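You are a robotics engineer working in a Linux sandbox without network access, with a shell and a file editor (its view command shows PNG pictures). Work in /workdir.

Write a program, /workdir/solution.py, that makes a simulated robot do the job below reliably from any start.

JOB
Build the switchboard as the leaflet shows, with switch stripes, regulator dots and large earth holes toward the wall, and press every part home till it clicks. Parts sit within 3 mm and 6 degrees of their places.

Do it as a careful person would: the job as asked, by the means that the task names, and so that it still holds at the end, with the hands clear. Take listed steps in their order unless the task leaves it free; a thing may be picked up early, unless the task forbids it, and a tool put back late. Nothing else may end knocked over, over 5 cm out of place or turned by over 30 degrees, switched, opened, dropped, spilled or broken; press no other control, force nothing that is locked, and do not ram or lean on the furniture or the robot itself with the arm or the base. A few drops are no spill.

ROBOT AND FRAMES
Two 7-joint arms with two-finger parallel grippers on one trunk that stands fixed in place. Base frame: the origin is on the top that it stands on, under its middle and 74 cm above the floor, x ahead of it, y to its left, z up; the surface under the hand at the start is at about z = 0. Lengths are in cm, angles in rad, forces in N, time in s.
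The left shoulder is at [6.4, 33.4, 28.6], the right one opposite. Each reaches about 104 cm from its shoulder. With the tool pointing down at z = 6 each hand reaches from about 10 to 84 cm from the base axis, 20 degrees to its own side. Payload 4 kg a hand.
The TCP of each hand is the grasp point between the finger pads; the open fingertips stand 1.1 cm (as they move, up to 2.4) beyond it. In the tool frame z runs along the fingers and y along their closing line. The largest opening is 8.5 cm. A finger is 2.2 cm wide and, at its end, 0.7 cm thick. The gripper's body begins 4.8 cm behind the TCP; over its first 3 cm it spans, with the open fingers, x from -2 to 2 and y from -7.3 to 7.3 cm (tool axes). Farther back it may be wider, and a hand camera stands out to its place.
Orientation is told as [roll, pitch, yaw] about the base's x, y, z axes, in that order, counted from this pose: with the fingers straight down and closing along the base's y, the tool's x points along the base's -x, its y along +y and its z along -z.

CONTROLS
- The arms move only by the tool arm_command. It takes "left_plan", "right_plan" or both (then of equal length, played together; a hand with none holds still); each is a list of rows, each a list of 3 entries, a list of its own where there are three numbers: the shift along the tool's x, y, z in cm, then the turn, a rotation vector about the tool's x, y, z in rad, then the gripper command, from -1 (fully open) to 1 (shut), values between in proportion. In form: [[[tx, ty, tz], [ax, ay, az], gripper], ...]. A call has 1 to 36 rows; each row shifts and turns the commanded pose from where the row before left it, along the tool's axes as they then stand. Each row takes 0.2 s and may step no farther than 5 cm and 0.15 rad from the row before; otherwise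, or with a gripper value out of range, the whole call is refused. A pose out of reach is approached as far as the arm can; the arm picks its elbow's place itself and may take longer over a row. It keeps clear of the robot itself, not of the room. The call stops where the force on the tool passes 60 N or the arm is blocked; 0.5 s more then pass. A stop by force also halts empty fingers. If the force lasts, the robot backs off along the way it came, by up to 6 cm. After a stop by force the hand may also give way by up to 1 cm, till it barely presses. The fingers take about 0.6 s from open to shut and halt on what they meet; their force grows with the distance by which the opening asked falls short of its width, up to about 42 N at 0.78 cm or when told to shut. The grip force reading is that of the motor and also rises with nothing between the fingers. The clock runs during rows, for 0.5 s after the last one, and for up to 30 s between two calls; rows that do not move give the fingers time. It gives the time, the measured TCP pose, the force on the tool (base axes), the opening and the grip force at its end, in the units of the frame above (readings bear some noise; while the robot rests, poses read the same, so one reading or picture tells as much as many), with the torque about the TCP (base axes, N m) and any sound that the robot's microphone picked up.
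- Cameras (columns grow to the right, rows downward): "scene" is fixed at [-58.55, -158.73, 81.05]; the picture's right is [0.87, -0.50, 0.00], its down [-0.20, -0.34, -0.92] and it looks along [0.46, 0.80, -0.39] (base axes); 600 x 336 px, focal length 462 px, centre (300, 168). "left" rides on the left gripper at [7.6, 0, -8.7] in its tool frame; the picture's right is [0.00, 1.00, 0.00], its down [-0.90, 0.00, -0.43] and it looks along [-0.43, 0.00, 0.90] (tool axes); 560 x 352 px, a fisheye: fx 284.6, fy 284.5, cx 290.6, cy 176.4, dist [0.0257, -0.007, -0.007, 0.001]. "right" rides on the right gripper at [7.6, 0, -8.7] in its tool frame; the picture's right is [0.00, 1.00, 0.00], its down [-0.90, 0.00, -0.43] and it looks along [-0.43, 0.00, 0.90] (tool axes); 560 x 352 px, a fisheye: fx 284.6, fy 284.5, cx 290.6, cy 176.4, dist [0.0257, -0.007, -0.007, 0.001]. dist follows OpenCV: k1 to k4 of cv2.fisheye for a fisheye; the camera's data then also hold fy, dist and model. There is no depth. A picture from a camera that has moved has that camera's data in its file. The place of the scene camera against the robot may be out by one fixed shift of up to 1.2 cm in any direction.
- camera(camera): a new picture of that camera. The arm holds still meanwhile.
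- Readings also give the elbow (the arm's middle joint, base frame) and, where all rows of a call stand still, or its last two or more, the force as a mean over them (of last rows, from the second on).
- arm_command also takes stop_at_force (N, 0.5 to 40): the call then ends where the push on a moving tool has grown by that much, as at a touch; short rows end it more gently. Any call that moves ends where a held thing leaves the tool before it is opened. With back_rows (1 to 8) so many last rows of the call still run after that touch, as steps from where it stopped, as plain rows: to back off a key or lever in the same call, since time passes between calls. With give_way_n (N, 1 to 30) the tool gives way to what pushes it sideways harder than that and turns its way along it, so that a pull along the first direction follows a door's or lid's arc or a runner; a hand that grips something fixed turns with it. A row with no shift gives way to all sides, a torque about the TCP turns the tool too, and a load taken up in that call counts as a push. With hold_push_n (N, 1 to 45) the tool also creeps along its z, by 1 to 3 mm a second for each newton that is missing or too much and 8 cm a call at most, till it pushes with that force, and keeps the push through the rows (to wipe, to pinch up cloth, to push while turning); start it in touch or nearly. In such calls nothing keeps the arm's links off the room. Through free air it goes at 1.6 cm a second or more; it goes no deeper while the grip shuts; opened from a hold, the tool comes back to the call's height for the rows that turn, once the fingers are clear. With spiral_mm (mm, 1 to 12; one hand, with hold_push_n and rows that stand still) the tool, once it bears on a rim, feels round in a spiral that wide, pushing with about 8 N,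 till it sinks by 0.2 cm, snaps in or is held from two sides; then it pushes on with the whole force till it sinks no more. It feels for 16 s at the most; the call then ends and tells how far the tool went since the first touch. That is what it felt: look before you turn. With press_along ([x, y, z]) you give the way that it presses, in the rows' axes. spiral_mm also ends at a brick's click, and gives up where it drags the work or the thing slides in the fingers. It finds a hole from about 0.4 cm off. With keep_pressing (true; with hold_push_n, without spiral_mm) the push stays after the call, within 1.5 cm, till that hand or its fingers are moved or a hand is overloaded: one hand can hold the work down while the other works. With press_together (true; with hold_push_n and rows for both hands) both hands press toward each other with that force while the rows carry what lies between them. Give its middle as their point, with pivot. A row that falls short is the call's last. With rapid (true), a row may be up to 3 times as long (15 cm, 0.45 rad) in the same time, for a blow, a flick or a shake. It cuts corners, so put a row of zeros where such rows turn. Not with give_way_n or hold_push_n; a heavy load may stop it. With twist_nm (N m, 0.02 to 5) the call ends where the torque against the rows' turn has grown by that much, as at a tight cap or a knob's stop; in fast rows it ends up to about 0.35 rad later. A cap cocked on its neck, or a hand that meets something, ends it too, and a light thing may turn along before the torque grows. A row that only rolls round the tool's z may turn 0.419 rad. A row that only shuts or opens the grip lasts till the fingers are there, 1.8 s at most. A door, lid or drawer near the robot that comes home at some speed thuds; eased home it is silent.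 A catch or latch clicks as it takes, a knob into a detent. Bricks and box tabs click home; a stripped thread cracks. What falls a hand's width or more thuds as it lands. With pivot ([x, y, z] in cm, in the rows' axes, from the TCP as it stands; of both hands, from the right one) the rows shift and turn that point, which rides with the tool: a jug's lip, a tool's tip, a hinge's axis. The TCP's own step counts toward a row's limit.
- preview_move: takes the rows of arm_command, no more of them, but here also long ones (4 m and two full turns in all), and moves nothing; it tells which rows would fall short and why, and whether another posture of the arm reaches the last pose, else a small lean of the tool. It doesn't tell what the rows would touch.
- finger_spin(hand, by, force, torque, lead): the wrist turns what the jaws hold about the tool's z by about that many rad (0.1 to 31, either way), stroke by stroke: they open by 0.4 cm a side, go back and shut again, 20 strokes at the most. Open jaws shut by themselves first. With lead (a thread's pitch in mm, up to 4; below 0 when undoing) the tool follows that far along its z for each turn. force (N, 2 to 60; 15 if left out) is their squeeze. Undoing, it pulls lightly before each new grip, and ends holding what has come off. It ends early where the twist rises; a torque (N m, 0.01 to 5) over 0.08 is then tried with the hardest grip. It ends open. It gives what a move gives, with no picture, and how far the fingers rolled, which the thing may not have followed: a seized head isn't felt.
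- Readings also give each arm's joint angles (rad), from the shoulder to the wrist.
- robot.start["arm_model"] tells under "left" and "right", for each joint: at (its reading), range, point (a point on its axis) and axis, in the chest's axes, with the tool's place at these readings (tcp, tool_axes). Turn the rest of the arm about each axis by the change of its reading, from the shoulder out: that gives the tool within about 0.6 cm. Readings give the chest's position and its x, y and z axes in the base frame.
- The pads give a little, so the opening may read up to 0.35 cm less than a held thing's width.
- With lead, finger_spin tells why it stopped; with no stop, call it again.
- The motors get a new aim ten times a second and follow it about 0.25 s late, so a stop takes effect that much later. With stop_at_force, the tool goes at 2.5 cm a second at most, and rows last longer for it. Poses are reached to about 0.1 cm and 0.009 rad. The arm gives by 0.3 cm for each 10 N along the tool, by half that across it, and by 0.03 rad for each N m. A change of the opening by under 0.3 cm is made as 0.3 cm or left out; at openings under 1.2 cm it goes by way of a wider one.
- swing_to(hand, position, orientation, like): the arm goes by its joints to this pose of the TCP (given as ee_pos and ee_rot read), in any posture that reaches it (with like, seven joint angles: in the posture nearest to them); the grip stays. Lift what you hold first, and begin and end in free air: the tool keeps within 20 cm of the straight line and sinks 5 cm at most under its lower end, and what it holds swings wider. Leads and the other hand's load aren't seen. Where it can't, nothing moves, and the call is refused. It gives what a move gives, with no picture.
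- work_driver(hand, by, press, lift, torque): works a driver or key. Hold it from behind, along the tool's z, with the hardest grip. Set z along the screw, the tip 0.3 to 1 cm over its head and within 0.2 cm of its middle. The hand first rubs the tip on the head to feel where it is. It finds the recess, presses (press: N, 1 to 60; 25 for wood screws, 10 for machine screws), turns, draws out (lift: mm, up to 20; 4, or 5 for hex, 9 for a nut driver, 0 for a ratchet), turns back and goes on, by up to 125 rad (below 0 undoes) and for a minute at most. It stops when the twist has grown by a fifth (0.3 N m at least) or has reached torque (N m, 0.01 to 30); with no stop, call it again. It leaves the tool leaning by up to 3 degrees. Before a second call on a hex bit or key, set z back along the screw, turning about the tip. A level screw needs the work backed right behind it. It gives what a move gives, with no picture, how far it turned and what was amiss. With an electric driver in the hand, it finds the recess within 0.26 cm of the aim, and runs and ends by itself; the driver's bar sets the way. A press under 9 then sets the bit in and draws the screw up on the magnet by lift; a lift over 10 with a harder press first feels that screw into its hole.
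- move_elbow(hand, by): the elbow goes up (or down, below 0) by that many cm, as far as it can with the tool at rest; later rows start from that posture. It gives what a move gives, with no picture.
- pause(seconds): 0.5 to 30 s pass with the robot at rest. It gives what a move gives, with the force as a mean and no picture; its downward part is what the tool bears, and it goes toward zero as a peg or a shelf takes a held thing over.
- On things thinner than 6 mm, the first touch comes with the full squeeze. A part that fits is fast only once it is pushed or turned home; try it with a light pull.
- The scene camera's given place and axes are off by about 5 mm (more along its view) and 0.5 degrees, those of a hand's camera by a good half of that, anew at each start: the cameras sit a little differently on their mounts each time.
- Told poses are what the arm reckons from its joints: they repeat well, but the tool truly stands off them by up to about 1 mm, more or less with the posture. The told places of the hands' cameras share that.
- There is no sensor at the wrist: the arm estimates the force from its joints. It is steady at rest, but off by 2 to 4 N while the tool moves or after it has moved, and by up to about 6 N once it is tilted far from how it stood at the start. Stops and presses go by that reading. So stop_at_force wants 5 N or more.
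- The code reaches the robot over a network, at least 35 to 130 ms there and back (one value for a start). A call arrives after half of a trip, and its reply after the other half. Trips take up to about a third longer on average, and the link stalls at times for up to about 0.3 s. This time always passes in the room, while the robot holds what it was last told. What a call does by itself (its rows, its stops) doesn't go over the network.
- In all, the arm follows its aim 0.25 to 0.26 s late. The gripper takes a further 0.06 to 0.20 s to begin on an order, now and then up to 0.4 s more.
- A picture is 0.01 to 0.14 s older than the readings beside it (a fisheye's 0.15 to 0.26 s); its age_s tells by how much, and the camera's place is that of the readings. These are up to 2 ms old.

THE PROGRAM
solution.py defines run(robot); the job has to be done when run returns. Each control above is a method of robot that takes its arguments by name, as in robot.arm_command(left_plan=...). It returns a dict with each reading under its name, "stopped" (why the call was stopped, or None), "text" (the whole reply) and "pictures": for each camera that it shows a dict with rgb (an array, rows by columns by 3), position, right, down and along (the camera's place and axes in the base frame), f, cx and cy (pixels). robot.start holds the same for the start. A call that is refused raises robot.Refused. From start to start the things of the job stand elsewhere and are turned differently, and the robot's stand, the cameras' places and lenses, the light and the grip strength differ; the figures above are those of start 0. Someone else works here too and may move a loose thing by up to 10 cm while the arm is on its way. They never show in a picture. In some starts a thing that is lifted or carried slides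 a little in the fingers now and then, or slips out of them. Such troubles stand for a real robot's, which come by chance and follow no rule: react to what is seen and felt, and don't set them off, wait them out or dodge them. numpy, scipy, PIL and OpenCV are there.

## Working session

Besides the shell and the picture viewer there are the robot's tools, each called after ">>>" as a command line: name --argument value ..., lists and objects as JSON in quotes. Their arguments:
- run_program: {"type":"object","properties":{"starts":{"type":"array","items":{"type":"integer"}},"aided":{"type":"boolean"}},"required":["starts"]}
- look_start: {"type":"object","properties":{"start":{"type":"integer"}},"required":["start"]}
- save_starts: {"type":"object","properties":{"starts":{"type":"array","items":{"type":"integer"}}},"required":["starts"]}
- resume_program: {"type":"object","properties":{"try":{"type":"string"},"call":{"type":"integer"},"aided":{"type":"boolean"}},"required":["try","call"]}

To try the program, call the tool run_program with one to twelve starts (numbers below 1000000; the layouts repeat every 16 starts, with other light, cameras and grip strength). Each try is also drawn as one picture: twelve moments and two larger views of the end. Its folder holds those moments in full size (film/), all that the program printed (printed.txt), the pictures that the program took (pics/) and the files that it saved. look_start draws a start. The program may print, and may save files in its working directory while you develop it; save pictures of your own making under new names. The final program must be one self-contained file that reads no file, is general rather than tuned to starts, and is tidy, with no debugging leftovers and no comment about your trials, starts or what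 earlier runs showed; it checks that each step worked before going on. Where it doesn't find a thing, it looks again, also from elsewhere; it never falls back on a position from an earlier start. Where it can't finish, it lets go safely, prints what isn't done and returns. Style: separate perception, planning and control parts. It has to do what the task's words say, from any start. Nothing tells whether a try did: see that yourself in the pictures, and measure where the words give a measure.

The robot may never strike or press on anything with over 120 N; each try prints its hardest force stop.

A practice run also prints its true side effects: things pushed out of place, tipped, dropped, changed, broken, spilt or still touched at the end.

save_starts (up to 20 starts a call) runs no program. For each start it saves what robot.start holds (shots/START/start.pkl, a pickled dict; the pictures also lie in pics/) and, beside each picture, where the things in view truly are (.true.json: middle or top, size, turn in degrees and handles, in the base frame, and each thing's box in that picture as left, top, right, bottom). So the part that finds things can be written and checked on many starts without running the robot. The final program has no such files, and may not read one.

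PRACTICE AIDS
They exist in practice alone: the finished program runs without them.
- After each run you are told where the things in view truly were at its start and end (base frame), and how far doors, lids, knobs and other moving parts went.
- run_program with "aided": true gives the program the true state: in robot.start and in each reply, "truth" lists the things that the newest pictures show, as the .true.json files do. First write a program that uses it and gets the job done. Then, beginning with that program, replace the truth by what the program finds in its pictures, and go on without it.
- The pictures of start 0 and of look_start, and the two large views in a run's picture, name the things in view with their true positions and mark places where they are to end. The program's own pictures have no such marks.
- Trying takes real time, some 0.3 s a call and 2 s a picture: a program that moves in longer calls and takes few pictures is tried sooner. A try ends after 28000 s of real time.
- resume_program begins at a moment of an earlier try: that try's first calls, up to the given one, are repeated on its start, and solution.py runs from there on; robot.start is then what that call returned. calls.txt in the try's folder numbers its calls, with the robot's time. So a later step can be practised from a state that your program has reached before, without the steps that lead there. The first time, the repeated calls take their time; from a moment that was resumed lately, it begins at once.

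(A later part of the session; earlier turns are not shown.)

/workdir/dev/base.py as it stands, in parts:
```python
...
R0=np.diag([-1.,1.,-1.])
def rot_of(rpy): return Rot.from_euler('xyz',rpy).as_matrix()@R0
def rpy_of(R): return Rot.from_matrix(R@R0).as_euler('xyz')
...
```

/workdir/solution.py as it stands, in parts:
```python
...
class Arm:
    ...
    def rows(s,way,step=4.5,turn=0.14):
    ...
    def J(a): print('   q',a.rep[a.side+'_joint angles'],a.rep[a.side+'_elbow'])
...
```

```bash
cd /workdir; cat > dev/exp.py <<'E'
def Rz(a): return Rot.from_euler('z',a).as_matrix()
def tool(yaw,tilt=0): return Rz(yaw)@Rot.from_euler('y',-tilt).as_matrix()@R0
def tip(o): return 2.4-5.69+np.sqrt(32.66-(o/2-.5)**2)
def gcmd(o): return float(np.clip(1-o/4.25,-1,1))
UP=np.array([0,0,1.])
class Kin:
    def __init__(s,m,chest):
        s.q0=np.array(m['at']); s.pt=np.array(m['point'])+chest; s.ax=np.array(m['axis']); s.ax/=np.linalg.norm(s.ax,axis=1)[:,None]
        s.tcp=np.array(m['tcp'])+chest; s.R=Rot.from_matrix(np.array(m['tool_axes']).T).as_matrix(); s.lim=np.array(m['range'])
    def fk(s,q):
        R=np.eye(3); t=np.zeros(3); P=[];A=[]
        for i in range(7):
            P.append(R@s.pt[i]+t);A.append(R@s.ax[i]); Q=Rot.from_rotvec(A[-1]*(q[i]-s.q0[i])).as_matrix(); t=Q@(t-P[-1])+P[-1]; R=Q@R
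        return R@s.tcp+t,R@s.R,np.array(P),np.array(A)
    def ik(s,p,R):
        best=None
        for q3 in (0,.5,-.5):
          for q7 in (0,2,-2):
            az=np.arctan2(p[1]-s.pt[0,1],p[0]-s.pt[0,0]); q=np.array([az*s.ax[0,2],.6,q3,1.5,0,1,q7])
            for it in range(60):
                t,Q,P,A=s.fk(q); e=np.r_[(p-t)/30,Rot.from_matrix(R@Q.T).as_rotvec()]; J=np.vstack([np.cross(A,t-P).T/30,A.T]); J[:,2]=0
                d=J.T@np.linalg.solve(J@J.T+1e-3*np.eye(6),e); q=np.clip(q+d*min(1,.5/np.abs(d).max()),s.lim[:,0]+.1,s.lim[:,1]-.1)
                if np.abs(e).max()<1e-3: break
            c=abs(q3)+.1*abs(q[4])+5*max(0,abs(q[6])-2.7)
            if np.abs(e).max()<2e-3 and (best is None or c<best[0]): best=(c,q)
        return best[1]
class Arm:
    def __init__(s,robot,side):
        s.r=robot; s.side=side; s.g=-1.; s.take(robot.start); s.sync(); s.kin=Kin(robot.start['arm_model'][side],np.array(robot.start['chest position']))
    def sync(s): s.ap,s.aR=s.p.copy(),s.R.copy()
    def take(s,rep,tag=None):
        s.rep=rep; s.p=np.array(rep[s.side+'_ee_pos'],float); s.R=rot_of(rep[s.side+'_ee_rot']); s.q=np.array(rep[s.side+'_joint angles'])
        if tag:
            extra={k:v for k,v in rep.items() if not k.startswith(('left_','right_','chest','text','truth','pictures','left joints','right joints')) and v is not None}
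            print(tag,s.p,'err',np.round(s.p-s.ap,2),np.round(Rot.from_matrix(s.R@s.aR.T).as_rotvec(),3),'F',rep[s.side+'_ft_force'],'o',rep[s.side+'_opening'],rep[s.side+'_finger_force'],extra)
        if rep['stopped']: s.sync()
        return rep
    def go(s,q,Q=None,o=None,step=4.5,still=1,tag='go',**kw):
        p,R=s.ap,s.aR; Q=R if Q is None else Q; q=np.asarray(q,float); rows=[]
        if o is not None: s.g=gcmd(o)
        rv=Rot.from_matrix(R.T@Q).as_rotvec(); n=int(max(1,np.ceil(np.linalg.norm(q-p)/step),np.ceil(np.linalg.norm(rv)/.14))); d=(q-p)/n
        for i in range(n):
            rows.append([list(map(float,R.T@d)),list(map(float,rv/n)),s.g]); R=R@Rot.from_rotvec(rv/n).as_matrix()
        rows+=[[[0,0,0],[0,0,0],s.g]]*still
        s.ap,s.aR=q,Q
        return s.take(s.r.arm_command(**{s.side+'_plan':rows},**kw),tag)
    def grip(s,o): return s.go(s.ap,o=o,still=0,tag='grip')
    def swing(s,p,R):
        p=np.asarray(p,float); q=s.kin.ik(p,R); q0=s.q; s.ap,s.aR=p,R; t=s.rep['t']
        rep=s.take(s.r.swing_to(hand=s.side,position=list(map(float,p)),orientation=list(map(float,rpy_of(R))),like=list(map(float,q))),'swing')
        print('    dq',np.round(q-q0,2),'dt',round(rep['t']-t,1),'miss',np.round(s.q-q,2),'fk',np.round(s.kin.fk(s.q)[0]-s.p,2))
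    def shot(s,name):
        rep=s.r.camera(camera=s.side); rep['pose']=(s.p,s.R); pickle.dump(rep,open(name+'.pkl','wb')); s.truth=rep.get('truth'); return rep
    def near(s,p):
        T=s.truth['things'] if isinstance(s.truth,dict) else s.truth
        t=min(T,key=lambda t:np.linalg.norm(np.array(t['centre'])[:2]-np.asarray(p)[:2])+(5 if 'cover' in t['name'] else 0)); print('   truth',t); return t
E
cat dev/base.py dev/exp.py > solution.py; cat >> solution.py <<'E'
def run(robot):
    L=Arm(robot,'left'); A=Arm(robot,'right')
    B=np.array([30.05,-14.97,5.15]); BR=Rz(-1.578)
    def slot(u,v): return B+BR@[u*2.3,v*3.75,0]
    def upright(c,yaw,spot,name):
        f=np.radians(yaw+180); n=np.array([np.cos(f),np.sin(f),0]); c=np.array([c[0],c[1],1.1]); g=c+n*0.85
        R=tool(f+np.pi,np.radians(28))
        g[2]=1.15; p=g-R[:,2]*(tip(4.5)-.4)
        L.go(L.ap+UP*max(0,20-L.ap[2]),o=6.3); L.swing(p+UP*14,R); L.go(p+UP*5); L.shot(name+'a'); L.go(p,step=1); L.shot(name+'b'); L.grip(0); L.go(p+UP*14); L.shot(name+'c')
        R=tool(np.pi,-np.radians(58)); print('z',R[:,2],'x',R[:,0])
        p=np.array([*spot,2.6])-R[:,2]*(tip(4.5)-.4)
        L.swing(p+UP*12,R); L.go(p+UP*1); L.shot(name+'d'); L.near(spot); L.go(p-UP*.3,step=.1,stop_at_force=5); L.grip(6.3); L.go(L.ap+UP*14); L.shot(name+'e'); return L.near(spot)
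    def insert(H,t,target,name,press_o,depth=1.2):
        c=np.array(t['centre']); y=np.radians(t['yaw']+90); k=0 if H is L and abs((y+np.pi)%(2*np.pi)-np.pi)<9 else 0
        R=tool(y+np.pi/2); p=np.array([c[0],c[1],2.9-depth+tip(4.5)])
        H.go(H.ap+UP*max(0,20-H.ap[2]),o=6.3); H.swing(p+UP*14,R); H.go(p+UP*5); H.shot(name+'f'); H.go(p,step=1); H.grip(0); H.go(p+UP*14); H.shot(name+'g')
        R=tool(-1.578+np.pi); q=target+UP*(p[2]+.3)
        H.swing(q+UP*8,R); H.go(q,still=2); H.shot(name+'h'); H.near(target)
        H.go(q-UP*2.4,step=.2,stop_at_force=6); H.shot(name+'i'); H.near(target); H.grip(5.3); H.go(H.ap+UP*3); H.shot(name+'j'); H.near(target)
        H.grip(press_o); z=target+UP*(0.7+tip(press_o))
        H.go(z+UP*1.5); H.go(z-UP*1,step=.1,stop_at_force=6)
        for k in range(8):
            rep=H.go(H.ap-UP*.15,tag='press')
            if abs(rep[H.side+'_ft_force'][2])>40: break
        H.go(H.ap+UP*6); H.shot(name+'k'); H.near(target)
    t=upright([34.6,18.6],-150,[40,40],'w')
    insert(L,t,slot(-3.5,1),'w',0)
    t=upright([36.7,29.9],78,[42,12],'r') if 0 else None
    t=upright([49.3,23.9],-10,[40,42],'i')
    insert(L,t,slot(-.5,-1),'i',2.2)
    L.go(L.ap+UP*10); L.swing([35,35,25],tool(np.pi))
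    insert(A,dict(centre=[22.3,-61.7,2],yaw=-71),slot(3,1),'g',2.2)
    A.go(A.ap+UP*10); A.swing([35,-50,25],tool(np.pi))
    for name,c,h,d,tg in (('knob',[32.1,3.6],1.6,2.7,slot(3,1)),('lens',[15.7,32.3],1.4,1.7,slot(-.5,-1))):
        H=L; R=tool(np.pi/2 if name=='knob' else np.pi); p=np.array([*c,.4+tip(d)])
        H.go(H.ap+UP*max(0,20-H.ap[2]),o=d+2); H.swing(p+UP*14,R); H.go(p+UP*5); H.shot(name+'f'); H.go(p,step=1); H.grip(0); H.go(p+UP*14); H.shot(name+'g')
        q=tg+UP*(p[2]+.7+1.4); R=tool(np.pi/2)
        H.swing(q+UP*8,R); H.go(q,still=2); H.shot(name+'h'); H.near(tg)
        H.go(q-UP*1.6,step=.1,stop_at_force=6); H.shot(name+'i'); H.near(tg)
        for k in range(8):
            rep=H.go(H.ap-UP*.15,tag='press')
            if abs(rep[H.side+'_ft_force'][2])>30: break
        H.shot(name+'j'); H.near(tg); H.grip(d+1); H.go(H.ap+UP*6); H.shot(name+'k'); H.near(tg)
    L.go(L.ap+UP*10); L.swing([35,35,25],tool(np.pi))
    H=A; name='cover'; R=tool(np.radians(-89+180)); p=np.array([37,-49.5,1.5+tip(3)])
    H.go(H.ap,o=5); H.swing(p+UP*14,R); H.go(p+UP*5); H.shot(name+'f'); H.go(p,step=1); H.grip(0); H.go(p+UP*14); H.shot(name+'g')
    q=B+UP*(tip(3)+3); H.swing(q+UP*8,tool(-1.578+np.pi)); H.go(q,still=2); H.shot(name+'h'); print(H.truth)
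    H.go(q-UP*3,step=.2,stop_at_force=6); H.shot(name+'i'); H.grip(3.8); H.go(H.ap+UP*5); H.shot(name+'j'); print([t for t in H.truth if 'cover' in t['name']])
    H.grip(0); z=B+UP*(.7+2.4); H.go(z+UP*1.5); H.go(z-UP*1,step=.1,stop_at_force=6)
    for k in range(8):
        rep=H.go(H.ap-UP*.15,tag='press')
        if abs(rep[H.side+'_ft_force'][2])>40: break
    H.go(H.ap+UP*12); H.shot(name+'k'); print([t for t in H.truth if 'cover' in t['name']])
E
```

```text
(no output)
```

>>> run_program --starts '[0]' --aided true

```text
start 0: the program crashed; ended at 17 s after 9 calls; force stops 0; side effects: board switch4 is still touched; picture: runs/005_start0/film.png
truly, at the start (base frame, cm): white switch module middle [24.9, 14.3, 1.1], turned -51.0 degrees; white switch module middle [0.3, -8.8, 1.1], turned -97.0 degrees; white switch module middle [17.9, 4.2, 1.1], turned 98.0 degrees; grey blank module middle [10.5, 11.1, 1.1], turned -9.0 degrees; white switch module middle [34.6, 18.6, 1.1], turned -150.0 degrees; white switch module middle [12.1, -8.9, 1.1], turned 168.0 degrees; regulator module middle [22.3, -61.7, 2.0], turned -71.0 degrees; outlet module middle [16.6, -42.6, 1.5], turned 133.0 degrees; red switch module middle [36.7, 29.9, 1.1], turned 78.0 degrees; indicator module middle [49.3, 23.9, 1.1], turned -10.0 degrees; grey blank module middle [12.8, -19.8, 1.1], turned 64.0 degrees; red switch module middle [11.1, 24.9, 1.1], turned 143.0 degrees; outlet module middle [14.8, -57.0, 1.5], turned 33.0 degrees; regulator grip middle [32.1, 3.6, 0.8], turned 74.0 degrees; orange lens middle [15.7, 32.3, 0.7], turned 74.0 degrees; switchboard cover middle [37.0, -49.5, 2.0], turned -89.0 degrees
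truly, at the end (base frame, cm): white switch module middle [24.9, 14.3, 1.1], turned -51.0 degrees; white switch module middle [0.3, -8.8, 1.1], turned -97.0 degrees; white switch module middle [17.9, 4.2, 1.1], turned 98.0 degrees; grey blank module middle [10.5, 11.1, 1.1], turned -9.0 degrees; white switch module middle [34.6, 18.6, 15.1], turned -147.0 degrees; white switch module middle [12.1, -8.9, 1.1], turned 168.0 degrees; regulator module middle [22.3, -61.7, 2.0], turned -71.0 degrees; outlet module middle [16.6, -42.6, 1.5], turned 133.0 degrees; red switch module middle [36.7, 29.9, 1.1], turned 78.0 degrees; indicator module middle [49.3, 23.9, 1.1], turned -10.0 degrees; grey blank module middle [12.8, -19.8, 1.1], turned 64.0 degrees; red switch module middle [11.1, 24.9, 1.1], turned 143.0 degrees; outlet module middle [14.8, -57.0, 1.5], turned 33.0 degrees; regulator grip middle [32.1, 3.6, 0.8], turned 74.0 degrees; orange lens middle [15.7, 32.3, 0.7], turned 74.0 degrees; switchboard cover middle [37.0, -49.5, 2.0], turned -89.0 degrees
go [45.93 -2.21 36.62] err [ 0.01 -0.02  0.  ] [0. 0. 0.] F [0.0, 0.0, 0.1] o 6.33 0.1 {'t': 1.2}
swing [36.07 19.39 16.77] err [ 0.02 -0.05  0.07] [-0.003  0.002 -0.003] F [0.6, -0.7, -3.1] o 6.33 0.2 {'t': 10.4}
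    dq [-0.62 -0.05 -0.1   0.9  -0.26 -0.44 -2.95] dt 9.2 miss [ 0.02  0.    0.03 -0.   -0.01  0.01  0.02] fk [ 0.01  0.01 -0.04]
go [36.06 19.46  7.68] err [ 0.01  0.02 -0.02] [-0.004  0.004 -0.002] F [-0.6, -1.1, -3.5] o 6.33 0.0 {'t': 11.7}
go [36.07 19.44  2.67] err [ 0.02  0.   -0.03] [-0.005  0.001 -0.001] F [0.8, 0.4, -1.5] o 6.33 0.1 {'t': 13.5}
grip [36.07 19.44  2.69] err [ 0.02  0.   -0.01] [-0.005  0.001 -0.001] F [0.8, 0.3, -1.6] o 4.48 41.1 {'t': 15.3}
go [36.05 19.51 16.72] err [0.   0.07 0.02] [ 0.     0.003 -0.001] F [0.9, 1.3, -1.9] o 4.48 41.5 {'t': 16.9}
z [ 8.48048096e-01 -1.03855939e-16 -5.29919264e-01] x [ 5.29919264e-01 -6.48963931e-17  8.48048096e-01]
Traceback (most recent call last):
  File "solution.py", line 109, in run
    t=upright([34.6,18.6],-150,[40,40],'w')
  File "solution.py", line 95, in upright
    L.swing(p+UP*12,R); L.go(p+UP*1); L.shot(name+'d'); L.near(spot); L.go(p-UP*.3,step=.1,stop_at_force=5); L.grip(6.3); L.go(L.ap+UP*14); L.shot(name+'e'); return L.near(spot)
    ~~~~~~~^^^^^^^^^^^
  File "solution.py", line 76, in swing
    p=np.asarray(p,float); q=s.kin.ik(p,R); q0=s.q; s.ap,s.aR=p,R; t=s.rep['t']
                             ~~~~~~~~^^^^^
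  File "solution.py", line 53, in ik
    return best[1]
           ~~~~^^^
TypeError: 'NoneType' object is not subscriptable
```

```bash
cd /workdir; sed -i 's/R=tool(np.pi,-np.radians(58))/R=tool(1.5*np.pi,-np.radians(58))/; s/\[40,40\],/[45,46],/; s/\[40,42\],/[45,46],/' solution.py
```

```text
(no output)
```

>>> run_program --starts '[0]' --aided true

```text
start 0: the program crashed; ended at 244 s after 149 calls; force stops 0; side effects: none; picture: runs/006_start0/film.png
truly, at the start (base frame, cm): white switch module middle [24.9, 14.3, 1.1], turned -51.0 degrees; white switch module middle [0.3, -8.8, 1.1], turned -97.0 degrees; white switch module middle [17.9, 4.2, 1.1], turned 98.0 degrees; grey blank module middle [10.5, 11.1, 1.1], turned -9.0 degrees; white switch module middle [34.6, 18.6, 1.1], turned -150.0 degrees; white switch module middle [12.1, -8.9, 1.1], turned 168.0 degrees; regulator module middle [22.3, -61.7, 2.0], turned -71.0 degrees; outlet module middle [16.6, -42.6, 1.5], turned 133.0 degrees; red switch module middle [36.7, 29.9, 1.1], turned 78.0 degrees; indicator module middle [49.3, 23.9, 1.1], turned -10.0 degrees; grey blank module middle [12.8, -19.8, 1.1], turned 64.0 degrees; red switch module middle [11.1, 24.9, 1.1], turned 143.0 degrees; outlet module middle [14.8, -57.0, 1.5], turned 33.0 degrees; regulator grip middle [32.1, 3.6, 0.8], turned 74.0 degrees; orange lens middle [15.7, 32.3, 0.7], turned 74.0 degrees; switchboard cover middle [37.0, -49.5, 2.0], turned -89.0 degrees
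truly, at the end (base frame, cm): white switch module middle [24.9, 14.3, 1.1], turned -51.0 degrees; white switch module middle [0.3, -8.8, 1.1], turned -97.0 degrees; white switch module middle [17.9, 4.2, 1.1], turned 98.0 degrees; grey blank module middle [10.5, 11.1, 1.1], turned -9.0 degrees; white switch module middle [33.8, -6.9, 5.1], turned -90.0 degrees; white switch module middle [12.1, -8.9, 1.1], turned 168.0 degrees; regulator module middle [33.8, -21.9, 5.3], turned -90.0 degrees; outlet module middle [16.6, -42.6, 1.5], turned 133.0 degrees; indicator module middle [26.3, -13.8, 5.5], turned -90.0 degrees; grey blank module middle [12.8, -19.8, 1.1], turned 64.0 degrees; red switch module middle [11.1, 24.9, 1.1], turned 143.0 degrees; outlet module middle [14.8, -57.0, 1.5], turned 33.0 degrees; regulator grip middle [33.8, -22.0, 7.2], turned 75.0 degrees; orange lens middle [15.7, 32.3, 0.7], turned 74.0 degrees; switchboard cover middle [37.0, -49.5, 2.0], turned -89.0 degrees; cover rest middle [37.0, -49.5, 0.8], turned -89.0 degrees
ol got"}
   truth {'name': 'regulator module', 'centre': [33.8, -21.9, 5.3], 'size': [4.5, 4.5, 3.9], 'yaw': -90.0, 'tilt': 0, 'foot_top_z': [3.3, 7.2]}
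press [ 33.76 -21.9    9.19] err [-0.04  0.01  0.14] [0. 0. 0.] F [-1.0, -0.2, 3.3] o 2.6 42.2 {'t': 233.3}
press [ 33.77 -21.93   9.19] err [-0.03 -0.02  0.29] [0. 0. 0.] F [-1.2, 0.3, 4.7] o 2.6 41.6 {'t': 234.2}
press [ 33.78 -21.94   9.19] err [-0.02 -0.03  0.44] [0. 0. 0.] F [-1.6, 1.3, 6.3] o 2.6 41.3 {'t': 235.2}
press [ 33.76 -21.93   9.18] err [-0.04 -0.02  0.58] [-0.002 -0.002  0.   ] F [-1.3, 1.4, 8.9] o 2.6 41.4 {'t': 236.2}
press [ 33.78 -21.94   9.18] err [-0.02 -0.03  0.73] [0. 0. 0.] F [-2.2, 3.1, 11.0] o 2.6 41.1 {'t': 237.2}
press [ 33.78 -21.94   9.17] err [-0.02 -0.03  0.87] [-0.002 -0.002  0.   ] F [-1.9, 3.2, 13.4] o 2.6 41.9 {'t': 238.2}
press [ 33.78 -21.94   9.17] err [-0.02 -0.03  1.02] [-0.002 -0.002  0.   ] F [-2.3, 3.8, 15.0] o 2.6 41.8 {'t': 239.2}
press [ 33.78 -21.94   9.16] err [-0.02 -0.03  1.16] [-0.004 -0.002  0.   ] F [-2.8, 4.9, 18.1] o 2.6 42.1 {'t': 240.2}
   truth {'name': 'regulator module', 'centre': [33.8, -21.9, 5.3], 'size': [4.5, 4.5, 3.9], 'yaw': -90.0, 'tilt': 0, 'foot_top_z': [3.3, 7.2]}
grip [ 33.75 -21.91   9.16] err [-0.05  0.    1.16] [-0.002 -0.002  0.   ] F [-1.0, -0.4, -0.2] o 3.72 0.1 {'t': 241.7}
go [ 33.73 -21.91  14.06] err [-0.07  0.    0.06] [-0.001 -0.    -0.   ] F [0.6, -1.4, -1.1] o 3.72 0.0 {'t': 242.9}
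   truth {'name': 'regulator module', 'centre': [33.8, -21.9, 5.3], 'size': [4.5, 4.5, 3.9], 'yaw': -90.0, 'tilt': 0, 'foot_top_z': [3.3, 7.2]}
go [ 33.71 -21.93  19.95] err [-0.09 -0.02 -0.05] [-0.001 -0.    -0.   ] F [-1.1, -0.5, -2.4] o 3.72 0.1 {'t': 244.2}
Traceback (most recent call last):
  File "solution.py", line 119, in run
    H.go(H.ap+UP*max(0,20-H.ap[2]),o=d+2); H.swing(p+UP*14,R); H.go(p+UP*5); H.shot(name+'f'); H.go(p,step=1); H.grip(0); H.go(p+UP*14); H.shot(name+'g')
                                           ~~~~~~~^^^^^^^^^^^
  File "solution.py", line 76, in swing
    p=np.asarray(p,float); q=s.kin.ik(p,R); q0=s.q; s.ap,s.aR=p,R; t=s.rep['t']
                             ~~~~~~~~^^^^^
  File "solution.py", line 53, in ik
    return best[1]
           ~~~~^^^
TypeError: 'NoneType' object is not subscriptable
```

```bash
cd /workdir; cut -c1-260 runs/006_start0/printed.txt | sed 's/, .box.*//; s/ err / e/' | head -150
```

```text
go [45.93 -2.21 36.62] e[ 0.01 -0.02  0.  ] [0. 0. 0.] F [0.0, 0.1, 0.1] o 6.33 0.1 {'t': 1.2}
swing [36.07 19.39 16.77] e[ 0.02 -0.05  0.07] [-0.003  0.002 -0.003] F [0.6, -0.7, -3.1] o 6.33 0.2 {'t': 10.4}
    dq [-0.62 -0.05 -0.1   0.9  -0.26 -0.44 -2.95] dt 9.2 miss [ 0.02  0.    0.03 -0.   -0.01  0.01  0.02] fk [ 0.01  0.01 -0.04]
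go [36.06 19.46  7.68] e[ 0.01  0.02 -0.02] [-0.004  0.004 -0.002] F [-0.6, -1.1, -3.5] o 6.33 0.0 {'t': 11.7}
go [36.08 19.45  2.65] e[ 0.03  0.01 -0.05] [-0.003  0.002 -0.002] F [0.5, 0.8, -1.4] o 6.33 0.1 {'t': 13.5}
grip [36.08 19.45  2.68] e[ 0.03  0.01 -0.02] [-0.005  0.001 -0.001] F [0.4, 1.0, -1.0] o 4.48 41.1 {'t': 15.1}
go [36.03 19.48 16.75] e[-0.02  0.04  0.05] [0.001 0.001 0.001] F [-0.4, -0.9, -1.0] o 4.48 41.5 {'t': 16.7}
z [ 1.88304504e-16  8.48048096e-01 -5.29919264e-01] x [1.17665714e-16 5.29919264e-01 8.48048096e-01]
swing [45.   44.54 15.48] e[ 0.    0.02 -0.05] [-0.002 -0.001  0.005] F [-0.1, -1.5, 1.4] o 4.48 42.0 {'t': 25.0}
    dq [ 0.21  0.22 -0.    0.14  1.32 -0.01 -2.19] dt 8.3 miss [ 0.02  0.    0.03 -0.   -0.01 -0.01  0.01] fk [0.01 0.03 0.01]
go [44.95 44.47  4.5 ] e[-0.05 -0.05 -0.03] [ 0.002 -0.    -0.002] F [1.1, -1.7, -0.3] o 4.48 42.1 {'t': 26.4}
   truth {'name': 'white switch module', 'centre': [44.9, 45.9, 2.7], 'size': [2.2, 4.5, 3.4], 'yaw': -90.0, 'tilt': 1, 'foot_top_z': [1.0, 4.4]}
go [45.01 44.53  3.51] e[0.01 0.01 0.28] [ 0.002 -0.    -0.002] F [1.3, -1.5, 2.9] o 4.48 40.8 {'stopped': "stopped in row 14 (left hand): the force on the tool changed by as much as was asked; the commanded pose now lies on the row's line, as far along as 
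grip [45.01 44.53  3.5 ] e[ 0.    0.   -0.01] [0. 0. 0.] F [1.5, -1.4, 2.6] o 6.29 0.0 {'t': 31.0}
go [44.98 44.57 17.54] e[-0.03  0.04  0.03] [-0.001  0.     0.002] F [-0.2, -1.3, 1.8] o 6.29 0.1 {'t': 32.5}
   truth {'name': 'white switch module', 'centre': [45.0, 46.0, 1.7], 'size': [2.2, 4.5, 3.4], 'yaw': -90.0, 'tilt': 0, 'foot_top_z': [0.0, 3.4]}
go [44.98 44.57 20.03] e[-0.03  0.04  0.03] [-0.     0.     0.001] F [-1.3, -2.2, 0.6] o 6.29 0.1 {'t': 33.6}
swing [44.92 45.98 17.84] e[-0.08 -0.02 -0.01] [ 0.002 -0.004 -0.002] F [-0.2, -1.5, 1.1] o 6.29 0.0 {'t': 47.2}
    dq [-0.71 -0.23 -0.03 -0.12 -0.97 -0.34  4.47] dt 13.6 miss [-0.03 -0.   -0.05  0.    0.02 -0.01 -0.02] fk [ 0.04  0.05 -0.02]
go [44.96 45.96  8.81] e[-0.04 -0.04 -0.04] [ 0.002 -0.004 -0.002] F [1.5, -0.2, -0.1] o 6.29 0.0 {'t': 48.4}
go [44.96 45.97  3.87] e[-0.04 -0.03  0.02] [ 0.002 -0.004 -0.002] F [-0.8, -1.2, 0.3] o 6.29 0.0 {'t': 50.4}
grip [44.98 45.98  3.9 ] e[-0.02 -0.02  0.05] [ 0.002 -0.004 -0.002] F [-1.4, -1.4, 3.2] o 4.48 41.7 {'t': 52.1}
go [44.99 46.01 17.9 ] e[-0.01  0.01  0.05] [ 0.002 -0.002 -0.002] F [1.8, -0.8, -0.1] o 4.48 41.9 {'t': 53.7}
swing [33.82 -6.93 17.28] e[-0.04  0.02 -0.02] [-0.004  0.002 -0.004] F [1.4, -2.8, -0.7] o 4.48 41.7 {'t': 58.2}
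    dq [ 1.3   0.16  0.02 -0.25 -0.01  0.09 -1.27] dt 4.5 miss [-0.01 -0.   -0.01  0.    0.   -0.    0.  ] fk [-0.04  0.03 -0.04]
go [33.88 -6.94  9.23] e[ 0.02  0.01 -0.07] [-0.004  0.002 -0.004] F [-0.7, -0.8, -1.2] o 4.48 42.0 {'t': 59.6}
   truth {'name': 'white switch module', 'centre': [33.9, -6.9, 7.0], 'size': [2.2, 4.5, 3.4], 'yaw': -91.0, 'tilt': 0, 'foot_top_z': [5.3, 8.7]}
go [33.8  -6.93  8.41] e[-0.06  0.02  1.51] [-0.004  0.004 -0.004] F [-3.0, -1.4, -0.6] o 4.48 41.8 {'stopped': "stopped in row 7 (left hand): the force on the tool changed by as much as was asked; the commanded pose now lies on the row's line, as far along
   truth {'name': 'white switch module', 'centre': [33.8, -6.9, 6.2], 'size': [2.2, 4.5, 3.4], 'yaw': -90.0, 'tilt': 1, 'foot_top_z': [4.5, 7.9]}
grip [33.8  -6.94  8.41] e[ 0.   -0.01  0.  ] [0. 0. 0.] F [-2.7, -1.2, 0.0] o 5.36 0.0 {'t': 62.9}
go [33.87 -6.93 11.45] e[0.07 0.   0.04] [-0.001 -0.002  0.   ] F [1.8, -0.4, -1.8] o 5.36 0.2 {'t': 63.9}
   truth {'name': 'white switch module', 'centre': [33.8, -6.9, 6.2], 'size': [2.2, 4.5, 3.4], 'yaw': -90.0, 'tilt': 1, 'foot_top_z': [4.5, 7.9]}
grip [33.89 -6.97 11.44] e[ 0.09 -0.04  0.03] [ 0.006 -0.006  0.001] F [1.3, -0.6, -1.7] o 0.0 30.7 {'t': 65.2}
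go [33.93 -6.98  9.98] e[ 0.07 -0.03  0.23] [ 0.006 -0.008  0.001] F [0.9, -0.3, 1.6] o 0.0 30.5 {'t': 66.1}
go [33.96 -6.93  9.4 ] e[0.1  0.02 2.15] [ 0.006 -0.006  0.001] F [0.4, -0.5, 0.2] o 0.0 29.9 {'stopped': "stopped in row 10 (left hand): the force on the tool changed by as much as was asked; the commanded pose now lies on the row's line, as far along as t
press [33.97 -6.94  9.4 ] e[ 0.01 -0.01  0.15] [0. 0. 0.] F [0.6, -0.5, 1.2] o 0.0 31.6 {'t': 69.7}
press [33.97 -6.94  9.4 ] e[ 0.01 -0.01  0.3 ] [0. 0. 0.] F [-0.1, 0.5, 5.2] o 0.0 31.4 {'t': 70.6}
press [33.96 -6.94  9.39] e[ 0.   -0.01  0.44] [-0.    -0.002 -0.   ] F [0.7, 0.6, 6.5] o 0.0 32.2 {'t': 71.6}
press [33.96 -6.94  9.35] e[ 0.   -0.01  0.55] [-0.    -0.002  0.001] F [0.0, 1.1, 8.9] o 0.0 31.9 {'t': 72.6}
press [34.   -6.99  9.33] e[ 0.04 -0.06  0.68] [ 0.002 -0.     0.001] F [-1.8, 2.3, 11.7] o 0.0 31.7 {'t': 73.6}
press [33.99 -6.98  9.28] e[ 0.03 -0.05  0.78] [-0.    -0.002  0.003] F [-0.8, 2.3, 13.4] o 0.0 31.6 {'t': 74.6}
press [33.99 -6.99  9.28] e[ 0.03 -0.06  0.93] [ 0.002 -0.     0.003] F [-2.5, 3.7, 16.5] o 0.0 32.3 {'t': 75.5}
press [33.94 -7.    9.11] e[-0.02 -0.07  0.91] [ 0.002 -0.003  0.001] F [-0.9, 2.9, 14.4] o 0.0 31.6 {'t': 76.5}
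go [33.93 -6.98 14.22] e[-0.03 -0.05  0.02] [ 0.     0.001 -0.001] F [0.5, 0.3, -0.2] o 0.0 30.2 {'t': 77.7}
   truth {'name': 'white switch module', 'centre': [33.8, -6.9, 5.1], 'size': [2.2, 4.5, 3.4], 'yaw': -90.0, 'tilt': 4, 'foot_top_z': [3.3, 6.9]}
go [33.93 -6.93 19.99] e[-0.03  0.   -0.01] [-0.004 -0.001 -0.001] F [-0.6, -0.7, 0.1] o 6.37 0.0 {'t': 79.0}
swing [47.64 24.19 16.64] e[-0.01 -0.   -0.06] [ 0.001 -0.003  0.   ] F [-0.8, -0.4, -0.9] o 6.37 0.1 {'t': 88.7}
    dq [-0.29 -0.27  0.54  0.77 -0.72 -0.92 -3.09] dt 9.7 miss [ 0.03  0.01  0.04  0.   -0.06  0.    0.05] fk [0.05 0.03 0.  ]
go [47.6  24.2   7.67] e[-0.05  0.01 -0.03] [ 0.001 -0.003  0.   ] F [0.1, -2.5, 1.1] o 6.37 0.0 {'t': 90.6}
go [47.58 24.15  2.67] e[-0.07 -0.04 -0.03] [ 0.001 -0.003  0.   ] F [0.5, -0.8, -0.9] o 6.37 0.0 {'t': 92.5}
grip [47.59 24.15  2.69] e[-0.06 -0.04 -0.01] [ 0.001 -0.003  0.   ] F [0.5, -0.8, -0.7] o 4.48 42.0 {'t': 94.2}
go [47.67 24.16 16.7 ] e[ 0.02 -0.03  0.  ] [ 0.001 -0.003  0.   ] F [-1.5, -3.1, -0.3] o 4.48 41.9 {'t': 96.4}
z [ 1.88304504e-16  8.48048096e-01 -5.29919264e-01] x [1.17665714e-16 5.29919264e-01 8.48048096e-01]
swing [45.02 44.52 15.5 ] e[ 0.02  0.   -0.03] [-0.001 -0.001 -0.002] F [0.4, -2.7, 0.3] o 4.48 41.7 {'t': 102.4}
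    dq [-0.35  0.47 -0.58 -0.34  1.8   1.03 -0.29] dt 6.0 miss [ 0.02 -0.    0.03  0.   -0.01 -0.02  0.01] fk [0.02 0.01 0.02]
go [45.01 44.52  4.5 ] e[ 0.01  0.   -0.03] [-0.001 -0.001 -0.002] F [1.1, -1.2, 0.5] o 4.48 42.0 {'t': 103.8}
   truth {'name': 'indicator module', 'centre': [45.0, 46.1, 2.6], 'size': [2.2, 4.5, 3.6], 'yaw': -90.0, 'tilt': 5, 'foot_top_z': [0.7, 4.5]}
go [44.99 44.54  3.76] e[-0.01  0.02  0.53] [-0.001  0.    -0.002] F [0.2, 0.4, 2.1] o 4.48 42.1 {'stopped': "stopped in row 12 (left hand): the force on the tool changed by as much as was asked; the commanded pose now lies on the row's line, as far along a
grip [44.99 44.54  3.76] e[0. 0. 0.] [0. 0. 0.] F [0.4, 0.3, 1.4] o 6.29 0.1 {'t': 108.0}
go [44.94 44.53 17.8 ] e[-0.05 -0.01  0.04] [-0.    -0.001  0.   ] F [-1.0, -2.6, 0.6] o 6.29 0.0 {'t': 109.6}
   truth {'name': 'indicator module', 'centre': [45.0, 46.3, 1.8], 'size': [2.2, 4.5, 3.6], 'yaw': -91.0, 'tilt': 0, 'foot_top_z': [0.0, 3.6]}
go [44.95 44.47 20.05] e[-0.04 -0.07  0.05] [-0.    -0.001  0.   ] F [-1.4, -1.2, 0.1] o 6.29 0.0 {'t': 110.7}
swing [45.01 46.28 17.9 ] e[ 0.01 -0.02  0.05] [ 0.     0.002 -0.   ] F [-0.7, -2.6, -0.6] o 6.29 0.2 {'t': 124.4}
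    dq [-0.71 -0.23 -0.02 -0.12 -0.97 -0.34  4.49] dt 13.7 miss [-0.03  0.   -0.04 -0.    0.02  0.   -0.02] fk [ 0.01  0.   -0.04]
go [45.02 46.28  8.81] e[ 0.02 -0.02 -0.04] [ 0.     0.002 -0.   ] F [0.6, 0.3, -0.3] o 6.29 0.1 {'t': 125.6}
go [44.94 46.26  3.79] e[-0.06 -0.04 -0.06] [ 0.     0.002 -0.   ] F [-0.4, -1.9, 0.0] o 6.29 0.1 {'t': 127.5}
grip [44.95 46.26  3.82] e[-0.05 -0.04 -0.03] [ 0.     0.002 -0.   ] F [-0.5, -1.8, 0.0] o 4.48 41.7 {'t': 129.1}
go [44.97 46.32 17.95] e[-0.03  0.02  0.1 ] [ 0.     0.002 -0.   ] F [-0.8, -1.0, -2.0] o 4.48 41.5 {'t': 130.7}
swing [ 26.28 -13.8   17.31] e[-0.03 -0.01  0.01] [ 0.002  0.002 -0.002] F [0.6, -1.3, -0.5] o 4.48 41.7 {'t': 135.9}
    dq [ 1.51  0.2   0.02 -0.33 -0.01  0.13 -1.49] dt 5.2 miss [-0.03  0.   -0.05 -0.    0.03  0.   -0.03] fk [ 0.01 -0.02  0.04]
go [ 26.31 -13.79   9.28] e[ 0.    0.   -0.02] [ 0.002  0.002 -0.002] F [-2.1, -0.4, -0.8] o 4.48 41.9 {'t': 137.3}
   truth {'name': 'indicator module', 'centre': [26.3, -13.8, 7.2], 'size': [2.2, 4.5, 3.6], 'yaw': -90.0, 'tilt': 0, 'foot_top_z': [5.4, 9.0]}
go [ 26.29 -13.86   8.04] e[-0.02 -0.07  1.14] [0.    0.002 0.   ] F [-1.7, -2.7, -5.5] o 4.48 41.4 {'stopped': "stopped in row 10 (left hand): the force on the tool changed by as much as was asked; the commanded pose now lies on the row's line, as far alon
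   truth {'name': 'indicator module', 'centre': [26.3, -13.8, 6.0], 'size': [2.2, 4.5, 3.6], 'yaw': -90.0, 'tilt': 0, 'foot_top_z': [4.2, 7.8]}
grip [ 26.29 -13.87   8.05] e[ 0.   -0.01  0.01] [0. 0. 0.] F [-2.2, -0.8, -1.1] o 5.36 0.1 {'t': 141.5}
go [ 26.27 -13.85  11.26] e[-0.02  0.01  0.22] [-0.002 -0.001  0.   ] F [-1.6, -1.2, -0.6] o 5.36 0.1 {'t': 142.5}
   truth {'name': 'indicator module', 'centre': [26.1, -13.8, 6.0], 'size': [2.2, 4.5, 3.6], 'yaw': -90.0, 'tilt': 6, 'foot_top_z': [4.0, 8.0]}
grip [ 26.33 -13.73  11.26] e[0.04 0.13 0.22] [-0.    -0.001 -0.   ] F [-1.6, -0.7, -0.3] o 2.24 0.1 {'t': 143.7}
go [ 26.33 -13.73   9.92] e[0.02 0.06 0.18] [-0.    -0.001 -0.   ] F [-0.2, -1.2, -0.1] o 2.24 0.0 {'t': 144.7}
go [ 26.38 -13.75   9.45] e[0.07 0.04 2.21] [-0.    -0.001 -0.   ] F [-0.3, 0.8, 0.7] o 2.24 0.5 {'stopped': "stopped in row 9 (left hand): the force on the tool changed by as much as was asked; the commanded pose now lies on the row's line, as far along as
press [ 26.33 -13.74   9.43] e[-0.05  0.01  0.13] [-0.002  0.    -0.002] F [-0.7, 0.7, 3.0] o 2.24 0.3 {'t': 148.2}
press [ 26.33 -13.75   9.43] e[-0.05  0.    0.28] [0. 0. 0.] F [-1.1, 1.1, 4.6] o 2.24 0.8 {'t': 149.2}
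press [ 26.35 -13.74   9.21] e[-0.03  0.01  0.21] [0. 0. 0.] F [-0.3, 0.5, 4.3] o 2.24 0.4 {'t': 150.2}
press [ 26.35 -13.74   9.2 ] e[-0.03  0.01  0.35] [0. 0. 0.] F [-0.7, 1.1, 6.1] o 2.24 0.4 {'t': 151.2}
press [ 26.34 -13.75   9.15] e[-0.04  0.    0.45] [0. 0. 0.] F [-1.3, 1.8, 7.7] o 2.24 0.0 {'t': 152.2}
press [ 26.34 -13.75   9.14] e[-0.04  0.    0.59] [0. 0. 0.] F [-1.6, 2.3, 9.5] o 2.24 0.2 {'t': 153.2}
press [ 26.34 -13.72   9.06] e[-0.04  0.03  0.66] [0. 0. 0.] F [-1.5, 3.1, 12.1] o 2.28 0.3 {'t': 154.2}
press [ 26.35 -13.72   9.05] e[-0.03  0.03  0.8 ] [0. 0. 0.] F [-1.7, 3.5, 13.3] o 2.28 0.0 {'t': 155.2}
go [ 26.31 -13.71  14.33] e[-0.07  0.04  0.08] [-0.002  0.     0.   ] F [-1.1, -0.3, -2.0] o 2.24 0.1 {'t': 156.3}
   truth {'name': 'indicator module', 'centre': [26.3, -13.8, 5.5], 'size': [2.2, 4.5, 3.6], 'yaw': -90.0, 'tilt': 0, 'foot_top_z': [3.7, 7.3]}
go [ 26.34 -13.7   24.34] e[-0.04  0.05  0.09] [-0.002 -0.001  0.   ] F [0.4, 1.1, 0.6] o 2.24 0.0 {'t': 157.8}
swing [34.96 35.02 24.97] e[-0.04  0.02 -0.03] [ 0.    -0.004  0.002] F [-0.6, -0.6, -1.5] o 2.24 0.0 {'t': 161.6}
    dq [-1.19 -0.49  0.06  0.67 -0.03 -0.17 -0.32] dt 3.8 miss [ 0.07 -0.01  0.08  0.01 -0.   -0.    0.  ] fk [0.   0.03 0.04]
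go [ 42.97 -51.51  27.3 ] e[ 0.   -0.01  0.  ] [0. 0. 0.] F [-0.1, -0.1, 0.8] o 6.33 0.2 {'t': 163.0}
swing [ 22.32 -61.77  17.9 ] e[ 0.02 -0.07  0.05] [ 0.002  0.001 -0.002] F [1.5, 0.6, 3.1] o 6.33 0.2 {'t': 170.5}
    dq [-1.08 -0.09 -0.66  0.42  0.2  -0.4   2.28] dt 7.5 miss [ 0.01  0.    0.02 -0.   -0.01  0.    0.01] fk [-0.02  0.05 -0.02]
go [ 22.3  -61.71   8.83] e[ 0.   -0.01 -0.02] [ 0.002  0.001 -0.002] F [1.9, 1.6, 1.5] o 6.33 0.0 {'t': 171.7}
go [ 22.3  -61.66   3.83] e[ 0.    0.04 -0.02] [ 0.002  0.001 -0.002] F [0.5, 1.6, 2.2] o 6.33 0.1 {'t': 173.5}
grip [ 22.3  -61.66   3.85] e[ 0.    0.04 -0.  ] [ 0.002  0.001 -0.002] F [0.2, 1.7, 2.6] o 4.48 41.1 {'t': 175.4}
go [ 22.28 -61.69  17.85] e[-0.02  0.01 -0.  ] [ 0.002  0.001 -0.002] F [3.7, 0.2, 1.4] o 4.48 41.7 {'t': 177.0}
swing [ 33.77 -21.88  17.29] e[ 0.02  0.02 -0.01] [-0.002  0.002  0.005] F [0.3, 0.7, 0.7] o 4.48 42.0 {'t': 183.0}
    dq [ 1.39 -0.05 -0.05  0.1   0.02 -0.05 -1.79] dt 6.0 miss [ 0.  0.  0. -0.  0.  0.  0.] fk [-0.05  0.02 -0.01]
go [ 33.72 -21.97   9.27] e[-0.03 -0.07 -0.03] [-0.002  0.002  0.005] F [0.9, 1.2, 0.9] o 4.48 41.2 {'t': 184.4}
   truth {'name': 'regulator module', 'centre': [33.8, -21.9, 7.4], 'size': [4.5, 4.5, 3.9], 'yaw': -90.0, 'tilt': 0, 'foot_top_z': [5.4, 9.3]}
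go [ 33.73 -21.89   7.35] e[-0.02  0.01  0.45] [-0.002  0.002  0.005] F [1.6, -0.5, 1.3] o 4.48 41.7 {'stopped': "stopped in row 14 (right hand): the force on the tool changed by as much as was asked; the commanded pose now lies on the row's line, as far al
   truth {'name': 'regulator module', 'centre': [33.8, -21.9, 5.4], 'size': [4.5, 4.5, 3.9], 'yaw': -90.0, 'tilt': 0, 'foot_top_z': [3.5, 7.4]}
grip [ 33.72 -21.89   7.35] e[-0.01  0.    0.  ] [0. 0. 0.] F [1.3, -0.5, 0.8] o 5.36 0.0 {'t': 188.8}
go [ 33.71 -21.92  10.37] e[-0.02 -0.03  0.02] [-0.    -0.002  0.   ] F [0.8, 0.5, 4.0] o 5.36 0.1 {'t': 189.8}
   truth {'name': 'regulator module', 'centre': [33.8, -21.9, 5.3], 'size': [4.5, 4.5, 3.9], 'yaw': -90.0, 'tilt': 0, 'foot_top_z': [3.3, 7.2]}
grip [ 33.71 -21.92  10.36] e[-0.02 -0.03  0.01] [0. 0. 0.] F [0.7, 0.5, 4.0] o 2.17 0.0 {'t': 191.1}
go [ 33.71 -21.92   9.69] e[-0.04 -0.02 -0.05] [0. 0. 0.] F [0.1, 0.9, 2.2] o 2.17 0.1 {'t': 192.1}
go [ 33.76 -21.88   8.59] e[0.01 0.02 1.35] [0. 0. 0.] F [0.1, 2.1, 2.6] o 2.17 0.1 {'stopped': "stopped in row 15 (right hand): the force on the tool changed by as much as was asked; the commanded pose now lies on the row's line, as far along as the tool g
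press [ 33.77 -21.88   8.59] e[0.01 0.   0.15] [0. 0. 0.] F [-0.1, 2.0, 5.0] o 2.17 0.4 {'t': 196.6}
press [ 33.78 -21.88   8.58] e[0.02 0.   0.29] [0. 0. 0.] F [-1.1, 1.5, 10.3] o 2.17 0.0 {'t': 197.5}
press [ 33.79 -21.9    8.57] e[ 0.03 -0.02  0.43] [ 0.002 -0.002  0.   ] F [-1.2, 2.3, 12.6] o 2.17 0.3 {'t': 198.5}
press [ 33.79 -21.87   8.57] e[0.03 0.01 0.58] [-0.    -0.002 -0.002] F [-1.4, 0.1, 17.7] o 2.2 0.9 {'t': 199.5}
press [ 33.8  -21.89   8.56] e[ 0.04 -0.01  0.72] [ 0.002 -0.002  0.   ] F [-2.2, 1.8, 20.2] o 2.2 1.0 {'t': 200.5}
press [ 33.8  -21.88   8.55] e[0.04 0.   0.86] [ 0.002 -0.004  0.   ] F [-2.1, 0.8, 25.4] o 2.2 2.0 {'t': 201.5}
press [ 33.8  -21.88   8.55] e[0.04 0.   1.01] [ 0.002 -0.004  0.   ] F [-2.6, 0.4, 28.2] o 2.24 2.4 {'t': 202.5}
press [ 33.81 -21.9    8.53] e[ 0.05 -0.02  1.14] [ 0.002 -0.004  0.   ] F [-3.1, 0.4, 30.6] o 2.24 3.3 {'t': 203.5}
go [ 33.73 -21.96  13.39] e[-0.03 -0.08  0.  ] [-0.    -0.002  0.   ] F [0.0, 1.0, 1.3] o 2.17 0.0 {'t': 204.7}
   truth {'name': 'regulator module', 'centre': [33.7, -21.9, 5.3], 'size': [4.5, 4.5, 3.9], 'yaw': -90.0, 'tilt': 0, 'foot_top_z': [3.3, 7.2]}
go [ 33.69 -21.92  23.38] e[-0.07 -0.04 -0.01] [-0.    -0.002  0.   ] F [1.5, 0.9, 1.8] o 2.17 0.0 {'t': 206.2}
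swing [ 34.99 -49.93  25.02] e[-0.01  0.07  0.02] [ 0.003 -0.    -0.006] F [1.0, 0.2, 0.5] o 2.17 0.1 {'t': 214.1}
    dq [-0.94  0.07 -0.03 -0.13  0.    0.07  2.48] dt 7.9 miss [ 0.06 -0.    0.07  0.   -0.01  0.    0.01] fk [ 0.04 -0.06 -0.  ]
go [35.   35.   24.96] e[ 0.    0.   -0.04] [ 0.002 -0.004  0.001] F [-0.7, -0.2, -1.6] o 4.77 0.1 {'t': 215.4}
swing [32.08  3.57 16.68] e[-0.02 -0.03 -0.08] [-0.002  0.002 -0.002] F [-0.7, -1.2, 0.8] o 4.77 0.0 {'t': 218.5}
    dq [ 0.84  0.34 -0.08 -0.14  0.   -0.2   0.66] dt 3.1 miss [-0.03  0.   -0.04  0.    0.02 -0.   -0.01] fk [-0.02  0.03 -0.03]
go [32.07  3.65  7.71] e[-0.03  0.05 -0.05] [-0.003  0.003  0.   ] F [0.4, 0.3, -0.7] o 4.77 0.1 {'t': 219.7}
go [32.07  3.65  2.69] e[-0.03  0.05 -0.07] [-0.003  0.003  0.   ] F [1.0, -2.0, 0.0] o 4.77 0.0 {'t': 221.5}
grip [32.08  3.63  2.83] e[-0.02  0.03  0.07] [-0.003  0.002  0.   ] F [0.6, -1.1, 2.2] o 2.6 41.7 {'t': 222.7}
go [32.14  3.6  16.78] e[0.04 0.   0.02] [-0.003  0.002  0.   ] F [0.6, -0.7, -1.8] o 2.6 42.1 {'t': 224.3}
swing [ 33.69 -21.87  17.99] e[-0.06  0.03 -0.02] [-0.003  0.002  0.   ] F [-0.6, 0.0, -1.6] o 2.6 41.6 {'t': 227.5}
    dq [ 0.29  0.46  0.04 -0.9  -0.01  0.44 -0.25] dt 3.2 miss [-0.01 -0.   -0.03  0.    0.02 -0.   -0.01] fk [-0.03 -0.06  0.02]
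go [ 33.81 -21.87   9.98] e[ 0.06  0.03 -0.03] [-0.003  0.002  0.   ] F [-0.7, -0.3, -1.1] o 2.6 41.8 {'t': 228.9}
   truth {'name': 'regulator module', 'centre': [33.8, -21.9, 5.3], 'size': [4.5, 4.5, 3.9], 'yaw': -90.0, 'tilt': 0, 'foot_top_z': [3.3, 7.2]}
go [ 33.8  -21.91   9.2 ] e[ 0.05 -0.01  0.79] [-0.003  0.002  0.   ] F [-1.1, -0.5, 0.7] o 2.6 41.3 {'stopped': "stopped in row 13 (left hand): the force on the tool changed by as much as was asked; the commanded pose now lies on the row's line, as far alo
   truth {'name': 'regulator module', 'centre': [33.8, -21.9, 5.3], 'size': [4.5, 4.5, 3.9], 'yaw': -90.0, 'tilt': 0, 'foot_top_z': [3.3, 7.2]}
press [ 33.76 -21.9    9.19] e[-0.04  0.01  0.14] [0. 0. 0.] F [-1.0, -0.2, 3.3] o 2.6 42.2 {'t': 233.3}
press [ 33.77 -21.93   9.19] e[-0.03 -0.02  0.29] [0. 0. 0.] F [-1.2, 0.3, 4.7] o 2.6 41.6 {'t': 234.2}
press [ 33.78 -21.94   9.19] e[-0.02 -0.03  0.44] [0. 0. 0.] F [-1.6, 1.3, 6.3] o 2.6 41.3 {'t': 235.2}
press [ 33.76 -21.93   9.18] e[-0.04 -0.02  0.58] [-0.002 -0.002  0.   ] F [-1.3, 1.4, 8.9] o 2.6 41.4 {'t': 236.2}
press [ 33.78 -21.94   9.18] e[-0.02 -0.03  0.73] [0. 0. 0.] F [-2.2, 3.1, 11.0] o 2.6 41.1 {'t': 237.2}
press [ 33.78 -21.94   9.17] e[-0.02 -0.03  0.87] [-0.002 -0.002  0.   ] F [-1.9, 3.2, 13.4] o 2.6 41.9 {'t': 238.2}
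press [ 33.78 -21.94   9.17] e[-0.02 -0.03  1.02] [-0.002 -0.002  0.   ] F [-2.3, 3.8, 15.0] o 2.6 41.8 {'t': 239.2}
press [ 33.78 -21.94   9.16] e[-0.02 -0.03  1.16] [-0.004 -0.002  0.   ] F [-2.8, 4.9, 18.1] o 2.6 42.1 {'t': 240.2}
   truth {'name': 'regulator module', 'centre': [33.8, -21.9, 5.3], 'size': [4.5, 4.5, 3.9], 'yaw': -90.0, 'tilt': 0, 'foot_top_z': [3.3, 7.2]}
grip [ 33.75 -21.91   9.16] e[-0.05  0.    1.16] [-0.002 -0.002  0.   ] F [-1.0, -0.4, -0.2] o 3.72 0.1 {'t': 241.7}
go [ 33.73 -21.91  14.06] e[-0.07  0.    0.06] [-0.001 -0.    -0.   ] F [0.6, -1.4, -1.1] o 3.72 0.0 {'t': 242.9}
   truth {'name': 'regulator module', 'centre': [33.8, -21.9, 5.3], 'size': [4.5, 4.5, 3.9], 'yaw': -90.0, 'tilt': 0, 'foot_top_z': [3.3, 7.2]}
```

```bash
cd /workdir; grep -o "{'stopped.*" runs/006_start0/printed.txt | cut -c1-420 | sed -n '2p'; grep -i -c "click\|sound" runs/006_start0/printed.txt; cat > dev/mont.py <<'E'
import sys,pickle,cv2,numpy as np
def mont(run,names,out='v/a.png',crop=(100,352,150,430),f=2,cols=3):
    ims=[]
    for n in names:
        p=list(pickle.load(open(f'runs/{run}/{n}.pkl','rb'))['pictures'].values())[0]
        im=cv2.resize(p['rgb'][crop[0]:crop[1],crop[2]:crop[3],::-1],None,fx=f,fy=f,interpolation=cv2.INTER_CUBIC); cv2.putText(im,n,(5,20),0,.7,(0,255,255),2); ims.append(im)
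    while len(ims)%cols: ims.append(ims[0]*0)
    cv2.imwrite(out,np.vstack([np.hstack(ims[i:i+cols]) for i in range(0,len(ims),cols)]))
if __name__=='__main__': mont(sys.argv[1],sys.argv[2:])
E
python3 dev/mont.py 006_start0 wb wh wi wk ii ij ik gk knobk
```

```text
{'stopped': "stopped in row 7 (left hand): the force on the tool changed by as much as was asked; the commanded pose now lies on the row's line, as far along as the tool got", 't': 61.8, 'stopped in row 7 (left hand)': "the force on the tool changed by as much as was asked; the commanded pose now lies on the row's line, as far along as the tool got"}
0
```

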